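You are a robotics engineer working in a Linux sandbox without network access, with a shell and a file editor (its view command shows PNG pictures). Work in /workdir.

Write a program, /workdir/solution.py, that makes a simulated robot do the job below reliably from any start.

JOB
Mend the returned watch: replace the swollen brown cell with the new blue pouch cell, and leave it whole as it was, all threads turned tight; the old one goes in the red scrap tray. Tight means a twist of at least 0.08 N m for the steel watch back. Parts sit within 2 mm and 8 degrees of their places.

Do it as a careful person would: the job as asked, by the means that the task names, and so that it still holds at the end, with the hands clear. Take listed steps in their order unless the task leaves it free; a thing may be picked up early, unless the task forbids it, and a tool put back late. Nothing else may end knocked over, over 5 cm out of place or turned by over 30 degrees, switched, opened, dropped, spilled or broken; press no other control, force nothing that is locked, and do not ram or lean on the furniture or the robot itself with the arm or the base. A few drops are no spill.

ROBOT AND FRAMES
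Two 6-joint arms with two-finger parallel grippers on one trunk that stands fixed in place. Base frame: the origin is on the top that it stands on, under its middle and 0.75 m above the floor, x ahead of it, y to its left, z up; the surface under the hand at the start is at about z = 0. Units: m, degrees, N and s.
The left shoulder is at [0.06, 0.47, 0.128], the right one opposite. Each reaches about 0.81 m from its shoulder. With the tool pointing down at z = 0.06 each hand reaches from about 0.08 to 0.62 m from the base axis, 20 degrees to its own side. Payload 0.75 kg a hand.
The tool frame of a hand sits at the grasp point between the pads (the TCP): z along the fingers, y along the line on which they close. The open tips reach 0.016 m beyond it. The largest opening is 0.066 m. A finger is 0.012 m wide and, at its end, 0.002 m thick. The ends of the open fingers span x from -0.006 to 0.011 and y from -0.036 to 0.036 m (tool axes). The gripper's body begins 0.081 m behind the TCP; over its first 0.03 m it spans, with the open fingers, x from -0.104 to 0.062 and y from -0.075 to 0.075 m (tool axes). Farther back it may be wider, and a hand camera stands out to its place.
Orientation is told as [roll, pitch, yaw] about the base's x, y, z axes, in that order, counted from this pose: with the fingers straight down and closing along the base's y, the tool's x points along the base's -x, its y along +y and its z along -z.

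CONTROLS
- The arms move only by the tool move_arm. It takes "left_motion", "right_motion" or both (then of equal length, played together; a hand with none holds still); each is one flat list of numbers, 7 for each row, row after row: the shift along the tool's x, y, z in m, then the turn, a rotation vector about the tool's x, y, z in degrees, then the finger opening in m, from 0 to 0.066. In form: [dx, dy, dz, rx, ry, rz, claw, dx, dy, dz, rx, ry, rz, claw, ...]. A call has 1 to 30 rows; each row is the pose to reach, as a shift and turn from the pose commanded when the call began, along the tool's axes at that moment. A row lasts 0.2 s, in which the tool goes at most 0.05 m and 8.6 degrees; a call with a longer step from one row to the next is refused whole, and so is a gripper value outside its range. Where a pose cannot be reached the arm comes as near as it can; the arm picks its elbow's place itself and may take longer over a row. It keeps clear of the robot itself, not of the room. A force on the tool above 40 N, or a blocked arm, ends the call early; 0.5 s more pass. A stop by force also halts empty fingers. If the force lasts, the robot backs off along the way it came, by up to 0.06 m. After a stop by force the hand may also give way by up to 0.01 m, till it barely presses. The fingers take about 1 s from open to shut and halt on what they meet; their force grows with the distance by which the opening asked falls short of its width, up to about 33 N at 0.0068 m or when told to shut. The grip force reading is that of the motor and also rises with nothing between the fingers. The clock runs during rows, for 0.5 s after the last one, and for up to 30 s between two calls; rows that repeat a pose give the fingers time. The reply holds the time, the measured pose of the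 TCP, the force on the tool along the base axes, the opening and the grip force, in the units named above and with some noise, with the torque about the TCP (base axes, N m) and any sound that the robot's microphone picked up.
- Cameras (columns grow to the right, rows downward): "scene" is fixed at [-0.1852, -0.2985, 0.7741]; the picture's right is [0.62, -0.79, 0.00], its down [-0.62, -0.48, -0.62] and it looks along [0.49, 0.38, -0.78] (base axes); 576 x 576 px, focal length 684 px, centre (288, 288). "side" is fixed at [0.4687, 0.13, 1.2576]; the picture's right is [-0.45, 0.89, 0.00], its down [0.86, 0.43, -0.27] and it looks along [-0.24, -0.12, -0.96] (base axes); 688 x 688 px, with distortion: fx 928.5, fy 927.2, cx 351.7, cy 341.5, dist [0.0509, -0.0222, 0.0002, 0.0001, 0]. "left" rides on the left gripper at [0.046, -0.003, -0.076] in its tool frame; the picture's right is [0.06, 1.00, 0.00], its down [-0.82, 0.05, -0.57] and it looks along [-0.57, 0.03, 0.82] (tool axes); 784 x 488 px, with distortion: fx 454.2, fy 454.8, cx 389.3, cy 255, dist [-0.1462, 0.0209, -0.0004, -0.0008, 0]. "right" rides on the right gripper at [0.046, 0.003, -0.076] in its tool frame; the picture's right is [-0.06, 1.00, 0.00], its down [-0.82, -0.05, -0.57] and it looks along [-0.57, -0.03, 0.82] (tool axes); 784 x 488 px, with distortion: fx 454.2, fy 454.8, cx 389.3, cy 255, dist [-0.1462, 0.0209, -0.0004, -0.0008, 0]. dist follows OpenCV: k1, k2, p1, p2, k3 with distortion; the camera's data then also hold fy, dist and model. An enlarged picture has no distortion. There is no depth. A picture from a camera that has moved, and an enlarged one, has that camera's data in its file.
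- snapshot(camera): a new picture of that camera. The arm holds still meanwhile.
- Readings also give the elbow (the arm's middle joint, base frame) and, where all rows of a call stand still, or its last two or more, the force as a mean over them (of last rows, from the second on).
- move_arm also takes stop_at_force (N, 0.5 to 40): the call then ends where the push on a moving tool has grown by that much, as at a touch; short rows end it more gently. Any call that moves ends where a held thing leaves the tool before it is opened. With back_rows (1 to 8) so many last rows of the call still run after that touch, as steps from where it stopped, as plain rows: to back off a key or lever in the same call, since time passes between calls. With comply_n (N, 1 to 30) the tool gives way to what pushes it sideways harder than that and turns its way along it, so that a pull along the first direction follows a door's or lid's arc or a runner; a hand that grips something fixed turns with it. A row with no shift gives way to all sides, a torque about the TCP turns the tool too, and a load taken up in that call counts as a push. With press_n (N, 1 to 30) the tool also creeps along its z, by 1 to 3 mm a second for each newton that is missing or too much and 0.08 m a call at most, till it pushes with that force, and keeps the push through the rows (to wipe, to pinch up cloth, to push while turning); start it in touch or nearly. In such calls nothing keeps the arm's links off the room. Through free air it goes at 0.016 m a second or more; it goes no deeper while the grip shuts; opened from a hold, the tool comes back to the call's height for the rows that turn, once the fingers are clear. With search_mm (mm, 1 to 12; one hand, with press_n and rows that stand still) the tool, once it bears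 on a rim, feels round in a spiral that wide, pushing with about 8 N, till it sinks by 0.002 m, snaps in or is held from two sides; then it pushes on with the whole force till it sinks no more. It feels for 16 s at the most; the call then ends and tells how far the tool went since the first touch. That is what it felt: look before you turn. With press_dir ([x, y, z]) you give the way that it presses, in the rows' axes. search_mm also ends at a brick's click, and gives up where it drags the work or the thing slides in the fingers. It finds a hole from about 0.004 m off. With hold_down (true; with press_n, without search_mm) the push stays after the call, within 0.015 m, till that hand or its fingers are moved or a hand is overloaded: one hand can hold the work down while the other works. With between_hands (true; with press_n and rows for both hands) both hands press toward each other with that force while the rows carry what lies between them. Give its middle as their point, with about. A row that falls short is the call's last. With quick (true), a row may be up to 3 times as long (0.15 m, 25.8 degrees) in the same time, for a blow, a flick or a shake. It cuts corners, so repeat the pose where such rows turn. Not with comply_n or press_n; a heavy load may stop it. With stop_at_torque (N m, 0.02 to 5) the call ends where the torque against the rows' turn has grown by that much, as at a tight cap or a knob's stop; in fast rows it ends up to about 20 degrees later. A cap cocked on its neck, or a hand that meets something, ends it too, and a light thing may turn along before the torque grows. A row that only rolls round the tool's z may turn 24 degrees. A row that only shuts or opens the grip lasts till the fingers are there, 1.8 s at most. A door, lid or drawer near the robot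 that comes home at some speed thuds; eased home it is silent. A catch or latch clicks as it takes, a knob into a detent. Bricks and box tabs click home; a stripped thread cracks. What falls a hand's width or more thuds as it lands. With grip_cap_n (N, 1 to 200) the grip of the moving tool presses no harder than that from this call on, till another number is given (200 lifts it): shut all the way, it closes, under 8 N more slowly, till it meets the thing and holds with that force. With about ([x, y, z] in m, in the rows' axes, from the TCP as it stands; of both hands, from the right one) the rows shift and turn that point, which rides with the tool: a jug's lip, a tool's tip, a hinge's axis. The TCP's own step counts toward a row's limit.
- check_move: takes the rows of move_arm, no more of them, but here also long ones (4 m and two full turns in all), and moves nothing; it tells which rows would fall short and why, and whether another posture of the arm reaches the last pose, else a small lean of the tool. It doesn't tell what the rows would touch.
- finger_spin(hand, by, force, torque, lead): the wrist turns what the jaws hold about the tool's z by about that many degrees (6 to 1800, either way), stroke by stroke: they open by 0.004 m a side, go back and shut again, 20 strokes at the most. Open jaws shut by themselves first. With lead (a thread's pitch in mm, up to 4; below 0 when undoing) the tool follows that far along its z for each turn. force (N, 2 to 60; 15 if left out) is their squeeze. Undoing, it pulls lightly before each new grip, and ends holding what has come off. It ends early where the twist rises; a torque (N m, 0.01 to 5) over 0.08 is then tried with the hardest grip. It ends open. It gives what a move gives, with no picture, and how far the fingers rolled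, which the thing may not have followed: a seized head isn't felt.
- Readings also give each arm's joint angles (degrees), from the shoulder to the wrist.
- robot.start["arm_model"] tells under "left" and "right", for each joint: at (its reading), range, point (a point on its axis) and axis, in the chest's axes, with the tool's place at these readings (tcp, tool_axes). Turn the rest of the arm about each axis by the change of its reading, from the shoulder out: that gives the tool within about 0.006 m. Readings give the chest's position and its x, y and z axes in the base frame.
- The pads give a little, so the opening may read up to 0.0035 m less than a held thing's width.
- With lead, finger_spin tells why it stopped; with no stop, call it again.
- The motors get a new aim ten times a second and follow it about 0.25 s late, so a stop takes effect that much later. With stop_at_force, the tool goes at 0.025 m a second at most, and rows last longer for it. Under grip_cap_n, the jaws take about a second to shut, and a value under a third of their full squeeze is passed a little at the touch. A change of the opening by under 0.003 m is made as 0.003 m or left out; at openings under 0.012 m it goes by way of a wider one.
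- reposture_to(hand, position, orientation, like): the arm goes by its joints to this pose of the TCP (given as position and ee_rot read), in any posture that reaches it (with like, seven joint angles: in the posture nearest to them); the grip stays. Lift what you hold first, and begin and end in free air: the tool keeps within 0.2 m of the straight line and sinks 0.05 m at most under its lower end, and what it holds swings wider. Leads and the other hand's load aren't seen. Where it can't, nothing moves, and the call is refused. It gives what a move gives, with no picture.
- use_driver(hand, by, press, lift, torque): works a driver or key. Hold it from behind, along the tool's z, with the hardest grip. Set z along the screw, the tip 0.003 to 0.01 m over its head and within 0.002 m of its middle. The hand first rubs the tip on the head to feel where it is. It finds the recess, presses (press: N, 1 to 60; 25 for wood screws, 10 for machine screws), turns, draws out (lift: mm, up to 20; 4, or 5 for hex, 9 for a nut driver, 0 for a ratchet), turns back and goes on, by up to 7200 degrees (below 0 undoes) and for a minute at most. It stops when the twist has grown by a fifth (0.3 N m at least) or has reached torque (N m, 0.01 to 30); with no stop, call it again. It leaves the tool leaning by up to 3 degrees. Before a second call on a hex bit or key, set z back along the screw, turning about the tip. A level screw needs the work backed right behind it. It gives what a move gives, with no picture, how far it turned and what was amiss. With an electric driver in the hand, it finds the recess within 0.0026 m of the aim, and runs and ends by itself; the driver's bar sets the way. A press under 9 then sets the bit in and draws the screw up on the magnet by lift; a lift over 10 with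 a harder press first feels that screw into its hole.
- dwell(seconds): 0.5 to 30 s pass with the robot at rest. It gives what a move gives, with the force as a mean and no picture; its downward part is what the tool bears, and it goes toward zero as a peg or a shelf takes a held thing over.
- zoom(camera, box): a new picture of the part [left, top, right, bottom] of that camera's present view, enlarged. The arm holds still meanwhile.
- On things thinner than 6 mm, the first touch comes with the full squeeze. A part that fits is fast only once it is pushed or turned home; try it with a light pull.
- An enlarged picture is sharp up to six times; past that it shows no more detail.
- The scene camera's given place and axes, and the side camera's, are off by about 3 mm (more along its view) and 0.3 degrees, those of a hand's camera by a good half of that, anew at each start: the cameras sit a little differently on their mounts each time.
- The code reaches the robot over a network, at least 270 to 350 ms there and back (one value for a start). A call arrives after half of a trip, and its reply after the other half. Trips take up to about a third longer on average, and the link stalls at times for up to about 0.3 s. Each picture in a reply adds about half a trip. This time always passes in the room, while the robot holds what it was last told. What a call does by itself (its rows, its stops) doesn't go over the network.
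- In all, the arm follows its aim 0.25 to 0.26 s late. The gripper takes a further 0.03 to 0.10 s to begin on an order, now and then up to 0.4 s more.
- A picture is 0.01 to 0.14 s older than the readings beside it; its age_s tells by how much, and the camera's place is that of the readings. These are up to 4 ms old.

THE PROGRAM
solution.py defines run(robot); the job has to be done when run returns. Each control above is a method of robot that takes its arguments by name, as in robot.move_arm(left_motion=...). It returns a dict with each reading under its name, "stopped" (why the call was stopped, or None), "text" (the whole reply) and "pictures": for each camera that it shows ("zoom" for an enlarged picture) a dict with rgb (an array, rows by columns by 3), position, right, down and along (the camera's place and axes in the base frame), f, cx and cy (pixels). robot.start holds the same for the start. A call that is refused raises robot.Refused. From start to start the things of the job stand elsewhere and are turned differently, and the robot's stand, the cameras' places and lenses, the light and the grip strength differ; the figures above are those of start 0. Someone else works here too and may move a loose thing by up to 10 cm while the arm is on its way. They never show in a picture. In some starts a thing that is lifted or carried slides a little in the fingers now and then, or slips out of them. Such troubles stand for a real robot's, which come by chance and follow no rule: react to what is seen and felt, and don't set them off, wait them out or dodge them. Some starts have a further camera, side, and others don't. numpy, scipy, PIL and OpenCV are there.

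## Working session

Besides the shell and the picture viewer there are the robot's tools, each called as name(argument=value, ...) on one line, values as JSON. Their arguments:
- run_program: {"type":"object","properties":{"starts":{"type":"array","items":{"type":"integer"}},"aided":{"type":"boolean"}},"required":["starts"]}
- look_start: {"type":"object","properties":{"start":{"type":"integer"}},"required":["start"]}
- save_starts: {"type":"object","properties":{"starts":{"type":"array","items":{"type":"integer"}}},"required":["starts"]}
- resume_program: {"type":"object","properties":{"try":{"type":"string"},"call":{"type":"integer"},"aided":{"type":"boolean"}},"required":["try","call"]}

Start 0 reads:
clock: 0.0
left_position: [0.3463, 0.0763, 0.2123]
left_ee_rot: [0.7, 0.5, 0.0]
left_contact_force: [0.2, -0.3, 0.0]
left_ft_torque: [0.0, -0.02, 0.0]
left_grip_width: 0.066
left_grasp_force: 0.1
left_joint angles: [54.0, 28.1, 0.0, 52.9, 0.1, 100.0, 53.9]
left_elbow: [0.174, 0.313, 0.3651]
right_position: [0.2978, -0.1922, 0.2928]
right_ee_rot: [-0.3, 0.3, 0.1]
right_contact_force: [0.9, -0.4, -0.2]
right_ft_torque: [0.03, 0.01, 0.0]
right_grip_width: 0.066
right_grasp_force: 0.1
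right_joint angles: [49.4, 3.0, 0.0, 73.9, 0.1, 103.6, 49.3]
right_elbow: [0.1089, -0.413, 0.425]
chest position: [0.0, 0.0001, 0.1279]
chest axes: [[1.0, 0.0004, 0.0], [-0.0004, 1.0, 0.0], [0.0, 0.0, 1.0]]
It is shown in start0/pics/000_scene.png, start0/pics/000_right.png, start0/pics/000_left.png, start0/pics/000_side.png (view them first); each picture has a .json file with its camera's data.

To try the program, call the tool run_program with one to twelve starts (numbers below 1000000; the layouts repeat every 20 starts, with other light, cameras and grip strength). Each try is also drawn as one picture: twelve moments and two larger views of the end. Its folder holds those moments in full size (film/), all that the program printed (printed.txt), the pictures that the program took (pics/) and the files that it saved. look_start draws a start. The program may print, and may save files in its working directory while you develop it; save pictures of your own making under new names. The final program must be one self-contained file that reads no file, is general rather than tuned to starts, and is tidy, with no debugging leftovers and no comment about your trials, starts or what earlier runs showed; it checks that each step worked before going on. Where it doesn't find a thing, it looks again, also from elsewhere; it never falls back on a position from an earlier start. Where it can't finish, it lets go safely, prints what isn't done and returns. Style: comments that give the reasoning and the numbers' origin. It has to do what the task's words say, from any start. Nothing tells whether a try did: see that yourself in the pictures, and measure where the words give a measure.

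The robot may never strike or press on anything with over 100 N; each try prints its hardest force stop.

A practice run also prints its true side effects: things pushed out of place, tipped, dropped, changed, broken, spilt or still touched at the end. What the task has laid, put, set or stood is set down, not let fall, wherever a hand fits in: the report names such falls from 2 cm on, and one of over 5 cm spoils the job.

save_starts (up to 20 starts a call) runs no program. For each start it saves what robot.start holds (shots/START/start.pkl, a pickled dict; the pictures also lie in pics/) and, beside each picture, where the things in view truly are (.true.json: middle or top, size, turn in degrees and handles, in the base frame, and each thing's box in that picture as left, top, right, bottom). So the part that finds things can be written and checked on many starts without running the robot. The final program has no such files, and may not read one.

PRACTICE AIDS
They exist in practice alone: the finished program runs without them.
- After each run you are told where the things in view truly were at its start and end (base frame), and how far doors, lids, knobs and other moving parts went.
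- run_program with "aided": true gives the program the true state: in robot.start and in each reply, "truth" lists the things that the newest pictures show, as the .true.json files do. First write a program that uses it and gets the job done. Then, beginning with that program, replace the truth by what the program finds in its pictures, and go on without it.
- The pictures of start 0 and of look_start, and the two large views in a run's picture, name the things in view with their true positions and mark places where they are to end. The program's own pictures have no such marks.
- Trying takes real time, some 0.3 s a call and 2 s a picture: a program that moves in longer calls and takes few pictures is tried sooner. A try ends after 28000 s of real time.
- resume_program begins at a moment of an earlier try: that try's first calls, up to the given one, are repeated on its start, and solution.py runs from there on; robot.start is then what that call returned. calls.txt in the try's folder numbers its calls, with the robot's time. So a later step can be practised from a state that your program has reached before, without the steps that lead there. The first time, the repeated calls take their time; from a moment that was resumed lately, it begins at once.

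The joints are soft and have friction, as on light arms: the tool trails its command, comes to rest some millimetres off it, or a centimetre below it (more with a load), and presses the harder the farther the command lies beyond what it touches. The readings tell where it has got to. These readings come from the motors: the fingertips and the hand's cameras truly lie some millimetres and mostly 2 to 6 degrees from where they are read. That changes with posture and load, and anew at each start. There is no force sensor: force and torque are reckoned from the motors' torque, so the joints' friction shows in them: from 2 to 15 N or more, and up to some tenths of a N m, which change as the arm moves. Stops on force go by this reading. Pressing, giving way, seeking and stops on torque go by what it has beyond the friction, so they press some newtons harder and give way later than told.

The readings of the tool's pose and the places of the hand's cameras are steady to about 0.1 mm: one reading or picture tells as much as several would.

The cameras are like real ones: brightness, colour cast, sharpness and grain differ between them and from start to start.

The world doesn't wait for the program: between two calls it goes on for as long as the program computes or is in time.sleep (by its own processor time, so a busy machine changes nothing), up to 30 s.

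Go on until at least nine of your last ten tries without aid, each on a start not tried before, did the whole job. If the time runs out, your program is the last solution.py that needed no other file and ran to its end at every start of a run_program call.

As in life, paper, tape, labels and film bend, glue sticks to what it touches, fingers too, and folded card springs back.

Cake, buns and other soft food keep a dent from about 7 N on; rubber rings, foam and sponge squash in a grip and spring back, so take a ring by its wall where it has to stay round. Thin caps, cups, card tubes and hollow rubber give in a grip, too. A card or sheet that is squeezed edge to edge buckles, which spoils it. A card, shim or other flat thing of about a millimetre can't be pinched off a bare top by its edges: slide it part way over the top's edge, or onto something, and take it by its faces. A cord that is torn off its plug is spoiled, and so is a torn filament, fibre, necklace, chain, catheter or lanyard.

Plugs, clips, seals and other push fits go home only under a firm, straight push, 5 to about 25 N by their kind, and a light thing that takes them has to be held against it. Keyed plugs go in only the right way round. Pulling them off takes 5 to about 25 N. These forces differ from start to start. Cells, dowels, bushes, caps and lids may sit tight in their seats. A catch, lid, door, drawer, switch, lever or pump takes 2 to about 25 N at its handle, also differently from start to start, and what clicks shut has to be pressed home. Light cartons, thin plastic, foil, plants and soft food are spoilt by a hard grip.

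```bash
cd /workdir; ls -laR . | head -50; nproc; free -g; python3 -c "import cv2, numpy, scipy; print(cv2.__version__, numpy.__version__, scipy.__version__)"; for f in start0/pics/*.json; do echo $f; cat $f; echo; done
```

```text
.:
total 16
drwxr-xr-x  4 agent agent 4096 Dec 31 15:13 .
drwxr-xr-x 22 root  root  4096 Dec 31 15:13 ..
drwxr-xr-x  2 agent agent 4096 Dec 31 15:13 pics
drwxr-xr-x  3 agent agent 4096 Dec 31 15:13 start0

./pics:
total 8
drwxr-xr-x 2 agent agent 4096 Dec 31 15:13 .
drwxr-xr-x 4 agent agent 4096 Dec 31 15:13 ..

./start0:
total 12
drwxr-xr-x 3 agent agent 4096 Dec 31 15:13 .
drwxr-xr-x 4 agent agent 4096 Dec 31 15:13 ..
drwxr-xr-x 2 agent agent 4096 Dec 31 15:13 pics

./start0/pics:
total 2008
drwxr-xr-x 2 agent agent   4096 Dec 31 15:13 .
drwxr-xr-x 3 agent agent   4096 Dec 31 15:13 ..
-rw-r--r-- 1 agent agent    277 Jan  1  1970 000_left.json
-rw-r--r-- 1 agent agent 474695 Jan  1  1970 000_left.png
-rw-r--r-- 1 agent agent    280 Jan  1  1970 000_right.json
-rw-r--r-- 1 agent agent 556602 Jan  1  1970 000_right.png
-rw-r--r-- 1 agent agent    200 Jan  1  1970 000_scene.json
-rw-r--r-- 1 agent agent 426244 Jan  1  1970 000_scene.png
-rw-r--r-- 1 agent agent    273 Jan  1  1970 000_side.json
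-rw-r--r-- 1 agent agent 566987 Jan  1  1970 000_side.png
2
               total        used        free      shared  buff/cache   available
Mem:               3           0           3           0           0           3
Swap:              0           0           0
4.12.0 2.3.5 1.16.1
start0/pics/000_left.json
{"position": [0.2998, 0.073, 0.2883], "right": [-0.0593, 0.9981, 0.0148], "down": [0.8239, 0.0405, 0.5654], "along": [0.5637, 0.0457, -0.8248], "f": 454.2, "cx": 389.3, "cy": 255.0, "fy": 454.8, "dist": [-0.1462, 0.0209, -0.0004, -0.0008, 0], "model": "radial", "age_s": 0.042}
start0/pics/000_right.json
{"position": [0.2519, -0.1893, 0.3697], "right": [0.0581, 0.9983, -0.0048], "down": [0.8217, -0.0451, 0.5682], "along": [0.5669, -0.037, -0.8229], "f": 454.2, "cx": 389.3, "cy": 255.0, "fy": 454.8, "dist": [-0.1462, 0.0209, -0.0004, -0.0008, 0], "model": "radial", "age_s": 0.045}
start0/pics/000_scene.json
{"position": [-0.1852, -0.2985, 0.7741], "right": [0.6172, -0.7868, 0.0], "down": [-0.6157, -0.4829, -0.6227], "along": [0.4899, 0.3843, -0.7825], "f": 684.4, "cx": 288.0, "cy": 288.0, "age_s": 0.017}
start0/pics/000_side.json
{"position": [0.4687, 0.13, 1.2576], "right": [-0.4465, 0.8948, 0.0], "down": [0.861, 0.4296, -0.2722], "along": [-0.2436, -0.1216, -0.9622], "f": 928.5, "cx": 351.7, "cy": 341.5, "fy": 927.2, "dist": [0.0509, -0.0222, 0.0002, 0.0001, 0], "model": "radial", "age_s": 0.021}
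```

View /workdir/start0/pics/000_scene.png

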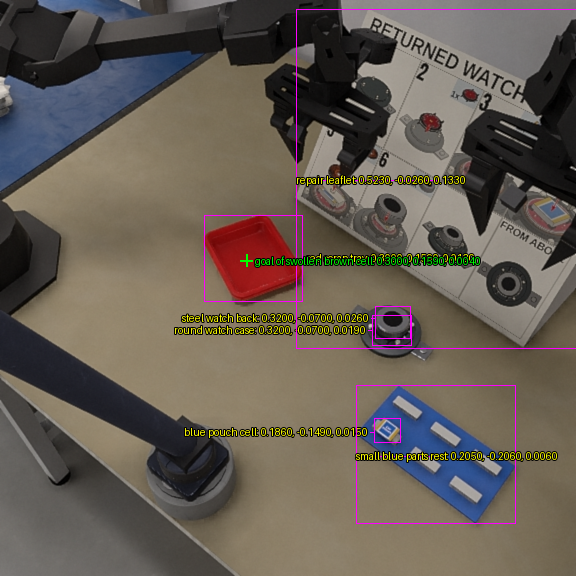

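View /workdir/start0/pics/000_right.png

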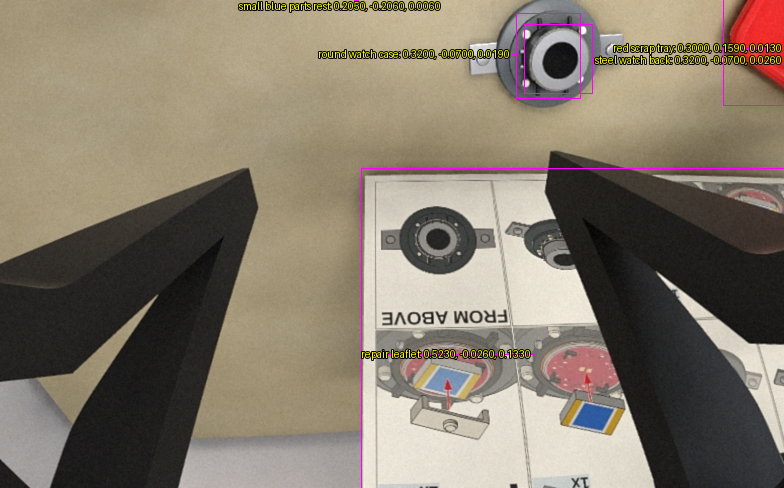

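View /workdir/start0/pics/000_left.png

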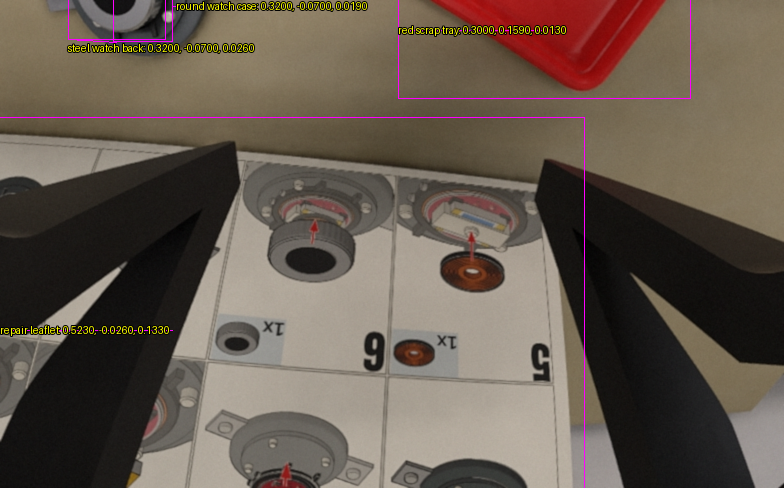

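View /workdir/start0/pics/000_side.png

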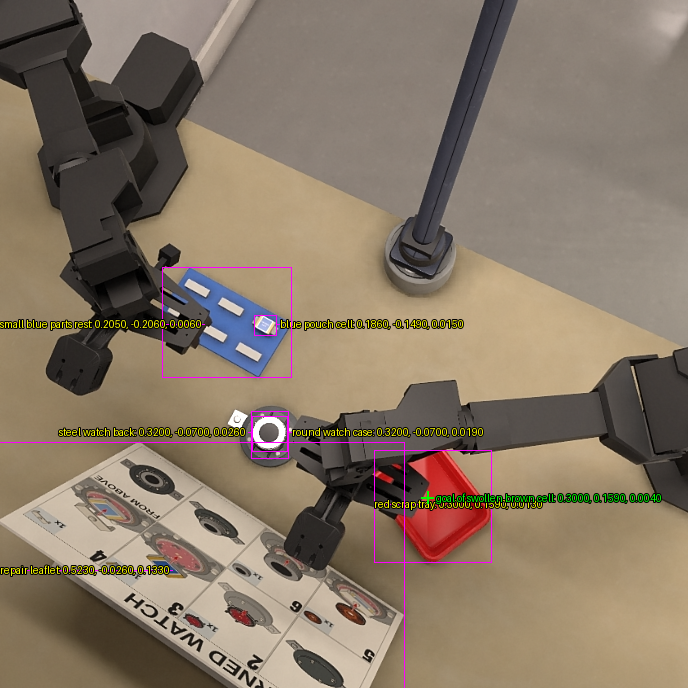

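save_starts(starts=[0,1,2,3,4,5,6,7,8,9,10,11,12,13,14,15,16,17,18,19])

```text
shots/0: start.pkl, pics/000_scene.true.json, pics/000_right.true.json, pics/000_left.true.json, pics/000_side.true.json
shots/1: start.pkl, pics/000_scene.true.json, pics/000_right.true.json, pics/000_left.true.json, pics/000_side.true.json
shots/2: start.pkl, pics/000_scene.true.json, pics/000_right.true.json, pics/000_left.true.json, pics/000_side.true.json
shots/3: start.pkl, pics/000_scene.true.json, pics/000_right.true.json, pics/000_left.true.json, pics/000_side.true.json
shots/4: start.pkl, pics/000_scene.true.json, pics/000_right.true.json, pics/000_left.true.json, pics/000_side.true.json
shots/5: start.pkl, pics/000_scene.true.json, pics/000_right.true.json, pics/000_left.true.json, pics/000_side.true.json
shots/6: start.pkl, pics/000_scene.true.json, pics/000_right.true.json, pics/000_left.true.json, pics/000_side.true.json
shots/7: start.pkl, pics/000_scene.true.json, pics/000_right.true.json, pics/000_left.true.json, pics/000_side.true.json
shots/8: start.pkl, pics/000_scene.true.json, pics/000_right.true.json, pics/000_left.true.json, pics/000_side.true.json
shots/9: start.pkl, pics/000_scene.true.json, pics/000_right.true.json, pics/000_left.true.json, pics/000_side.true.json
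shots/10: start.pkl, pics/000_scene.true.json, pics/000_right.true.json, pics/000_left.true.json, pics/000_side.true.json
shots/11: start.pkl, pics/000_scene.true.json, pics/000_right.true.json, pics/000_left.true.json, pics/000_side.true.json
shots/12: start.pkl, pics/000_scene.true.json, pics/000_right.true.json, pics/000_left.true.json, pics/000_side.true.json
shots/13: start.pkl, pics/000_scene.true.json, pics/000_right.true.json, pics/000_left.true.json, pics/000_side.true.json
shots/14: start.pkl, pics/000_scene.true.json, pics/000_right.true.json, pics/000_left.true.json, pics/000_side.true.json
shots/15: start.pkl, pics/000_scene.true.json, pics/000_right.true.json, pics/000_left.true.json, pics/000_side.true.json
shots/16: start.pkl, pics/000_scene.true.json, pics/000_right.true.json, pics/000_left.true.json, pics/000_side.true.json
shots/17: start.pkl, pics/000_scene.true.json, pics/000_right.true.json, pics/000_left.true.json, pics/000_side.true.json
shots/18: start.pkl, pics/000_scene.true.json, pics/000_right.true.json, pics/000_left.true.json, pics/000_side.true.json
shots/19: start.pkl, pics/000_scene.true.json, pics/000_right.true.json, pics/000_left.true.json, pics/000_side.true.json
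```

```bash
cd /workdir; ls shots/0 shots/0/pics; cat shots/0/pics/000_scene.true.json; python3 -c "
import pickle
s=pickle.load(open('shots/0/start.pkl','rb'))
for k,v in s.items():
    if k=='pictures':
        for c,p in v.items(): print(c,{a:(b if a!='rgb' else b.shape) for a,b in p.items()})
    else: print(k,repr(v))
"
```

```text
shots/0:
pics
start.pkl

shots/0/pics:
000_left.json
000_left.png
000_left.true.json
000_right.json
000_right.png
000_right.true.json
000_scene.json
000_scene.png
000_scene.true.json
000_side.json
000_side.png
000_side.true.json
{"time_s": 0.0, "things": [{"name": "blue pouch cell", "centre": [0.186, -0.149, 0.015], "size": [0.024, 0.02, 0.005], "yaw": -93.0, "tilt": 0, "foot_top_z": [0.012, 0.017], "box": [374, 418, 400, 442]}, {"name": "round watch case", "centre": [0.32, -0.07, 0.019], "size": [0.049, 0.058, 0.009], "yaw": -90.0, "tilt": 0, "foot_top_z": [0.014, 0.023], "box": [372, 315, 411, 345]}, {"name": "steel watch back", "centre": [0.32, -0.07, 0.026], "size": [0.046, 0.046, 0.013], "yaw": -90.0, "tilt": 0, "foot_top_z": [0.019, 0.033], "box": [375, 306, 410, 338]}, {"name": "red scrap tray", "top": [0.3, 0.159, 0.004], "size": [0.11, 0.08], "yaw": -117.0}, {"name": "red scrap tray", "centre": [0.3, 0.159, 0.013], "size": [0.14, 0.11, 0.026], "yaw": -117.0, "tilt": 0, "foot_top_z": [0.0, 0.026], "box": [204, 215, 302, 301]}, {"name": "repair leaflet", "centre": [0.523, -0.026, 0.133], "size": [0.42, 0.193, 0.265], "yaw": -96.0, "tilt": 0, "foot_top_z": [0.0, 0.265], "box": [296, 9, 576, 348]}, {"name": "small blue parts rest", "centre": [0.205, -0.206, 0.006], "size": [0.17, 0.09, 0.012], "yaw": -93.0, "tilt": 0, "foot_top_z": [0.0, 0.012], "box": [356, 385, 515, 523]}]}stopped None
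text 'clock: 0.0\nleft_position: [0.3463, 0.0763, 0.2123]\nleft_ee_rot: [0.7, 0.5, 0.0]\nleft_contact_force: [0.2, -0.3, 0.0]\nleft_ft_torque: [0.0, -0.02, 0.0]\nleft_grip_width: 0.066\nleft_grasp_force: 0.1\nleft_joint angles: [54.0, 28.1, 0.0, 52.9, 0.1, 100.0, 53.9]\nleft_elbow: [0.174, 0.313, 0.3651]\nright_position: [0.2978, -0.1922, 0.2928]\nright_ee_rot: [-0.3, 0.3, 0.1]\nright_contact_force: [0.9, -0.4, -0.2]\nright_ft_torque: [0.03, 0.01, 0.0]\nright_grip_width: 0.066\nright_grasp_force: 0.1\nright_joint angles: [49.4, 3.0, 0.0, 73.9, 0.1, 103.6, 49.3]\nright_elbow: [0.1089, -0.413, 0.425]\nchest position: [0.0, 0.0001, 0.1279]\nchest axes: [[1.0, 0.0004, 0.0], [-0.0004, 1.0, 0.0], [0.0, 0.0, 1.0]]'
clock 0.0
left_position [0.3463, 0.0763, 0.2123]
left_ee_rot [0.7, 0.5, 0.0]
left_contact_force [0.2, -0.3, 0.0]
left_ft_torque [0.0, -0.02, 0.0]
left_grip_width 0.066
left_grasp_force 0.1
left_joint angles [54.0, 28.1, 0.0, 52.9, 0.1, 100.0, 53.9]
left_elbow [0.174, 0.313, 0.3651]
right_position [0.2978, -0.1922, 0.2928]
right_ee_rot [-0.3, 0.3, 0.1]
right_contact_force [0.9, -0.4, -0.2]
right_ft_torque [0.03, 0.01, 0.0]
right_grip_width 0.066
right_grasp_force 0.1
right_joint angles [49.4, 3.0, 0.0, 73.9, 0.1, 103.6, 49.3]
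right_elbow [0.1089, -0.413, 0.425]
chest position [0.0, 0.0001, 0.1279]
chest axes [[1.0, 0.0004, 0.0], [-0.0004, 1.0, 0.0], [0.0, 0.0, 1.0]]
scene {'position': array([-0.1852, -0.2985,  0.7741]), 'right': array([ 0.6172, -0.7868,  0.    ]), 'down': array([-0.6157, -0.4829, -0.6227]), 'along': array([ 0.4899,  0.3843, -0.7825]), 'f': 684.4, 'cx': 288.0, 'cy': 288.0, 'age_s': 0.017, 'rgb': (576, 576, 3)}
right {'position': array([ 0.2519, -0.1893,  0.3697]), 'right': array([ 0.0581,  0.9983, -0.0048]), 'down': array([ 0.8217, -0.0451,  0.5682]), 'along': array([ 0.5669, -0.037 , -0.8229]), 'f': 454.2, 'cx': 389.3, 'cy': 255.0, 'fy': 454.8, 'dist': array([-0.1462,  0.0209, -0.0004, -0.0008,  0.    ]), 'model': 'radial', 'age_s': 0.045, 'rgb': (488, 784, 3)}
left {'position': array([0.2998, 0.073 , 0.2883]), 'right': array([-0.0593,  0.9981,  0.0148]), 'down': array([0.8239, 0.0405, 0.5654]), 'along': array([ 0.5637,  0.0457, -0.8248]), 'f': 454.2, 'cx': 389.3, 'cy': 255.0, 'fy': 454.8, 'dist': array([-0.1462,  0.0209, -0.0004, -0.0008,  0.    ]), 'model': 'radial', 'age_s': 0.042, 'rgb': (488, 784, 3)}
side {'position': array([0.4687, 0.13  , 1.2576]), 'right': array([-0.4465,  0.8948,  0.    ]), 'down': array([ 0.861 ,  0.4296, -0.2722]), 'along': array([-0.2436, -0.1216, -0.9622]), 'f': 928.5, 'cx': 351.7, 'cy': 341.5, 'fy': 927.2, 'dist': array([ 0.0509, -0.0222,  0.0002,  0.0001,  0.    ]), 'model': 'radial', 'age_s': 0.021, 'rgb': (688, 688, 3)}
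arm_model {'left': {'at': [53.97, 28.07, 0.0, 52.88, 0.05, 99.99, 53.93], 'range': [[-175.0, 175.0], [-104.0, 70.0], [0.0, 0.0], [2.0, 178.0], [-175.0, 175.0], [-105.0, 126.0], [-175.0, 175.0]], 'point': [[0.06, 0.47, -0.048], [0.06, 0.47, 0.0], [0.06, 0.47, 0.0], [0.1739, 0.3134, 0.2367], [0.2901, 0.1536, 0.2682], [0.3482, 0.0738, 0.284], [0.3471, 0.0751, 0.1792]], 'axis': [[0.0, 0.0, -1.0], [0.8087, 0.5882, 0.0], [0.0, 0.0, 0.0], [0.8087, 0.5882, 0.0], [-0.5808, 0.7986, -0.1575], [0.8088, 0.5881, -0.0009], [0.0103, -0.0126, 0.9999]], 'slides': [False, False, False, False, False, False, False], 'tcp': [0.3462, 0.0763, 0.0843], 'tool_axes': [[-1.0, 0.0001, 0.0095], [0.0002, 0.9999, 0.0126], [-0.0095, 0.0126, -0.9999]]}, 'right': {'at': [49.4, 2.97, 0.0, 73.9, 0.06, 103.62, 49.28], 'range': [[-175.0, 175.0], [-104.0, 70.0], [0.0, 0.0], [2.0, 178.0], [-175.0, 175.0], [-105.0, 126.0], [-175.0, 175.0]], 'point': [[0.06, -0.47, -0.048], [0.06, -0.47, 0.0], [0.06, -0.47, 0.0], [0.1088, -0.413, 0.2965], [0.2356, -0.2651, 0.342], [0.2989, -0.1912, 0.3647], [0.2983, -0.1918, 0.2599]], 'axis': [[0.0, 0.0, 1.0], [-0.7593, 0.6507, 0.0], [0.0, 0.0, 0.0], [-0.7593, 0.6507, 0.0], [0.6337, 0.7395, 0.2272], [-0.7595, 0.6505, 0.001], [-0.0063, -0.0058, -1.0]], 'slides': [False, False, False, False, False, False, False], 'tcp': [0.2978, -0.1923, 0.165], 'tool_axes': [[-1.0, -0.0017, 0.0055], [-0.0017, 1.0, -0.0057], [-0.0055, -0.0058, -1.0]]}}
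```

```bash
cd /workdir; mkdir -p v; python3 -c "
from PIL import Image
import pickle
for g in range(0,20,6):
    M=Image.new('RGB',(576*3,576*2))
    for i in range(g,min(g+6,20)):
        s=pickle.load(open(f'shots/{i}/start.pkl','rb'))
        M.paste(Image.fromarray(s['pictures']['scene']['rgb']).resize((576,576)),(576*((i-g)%3),576*((i-g)//3)))
    M.save(f'v/scenes{g}.png')
"
```

```text
(no output)
```

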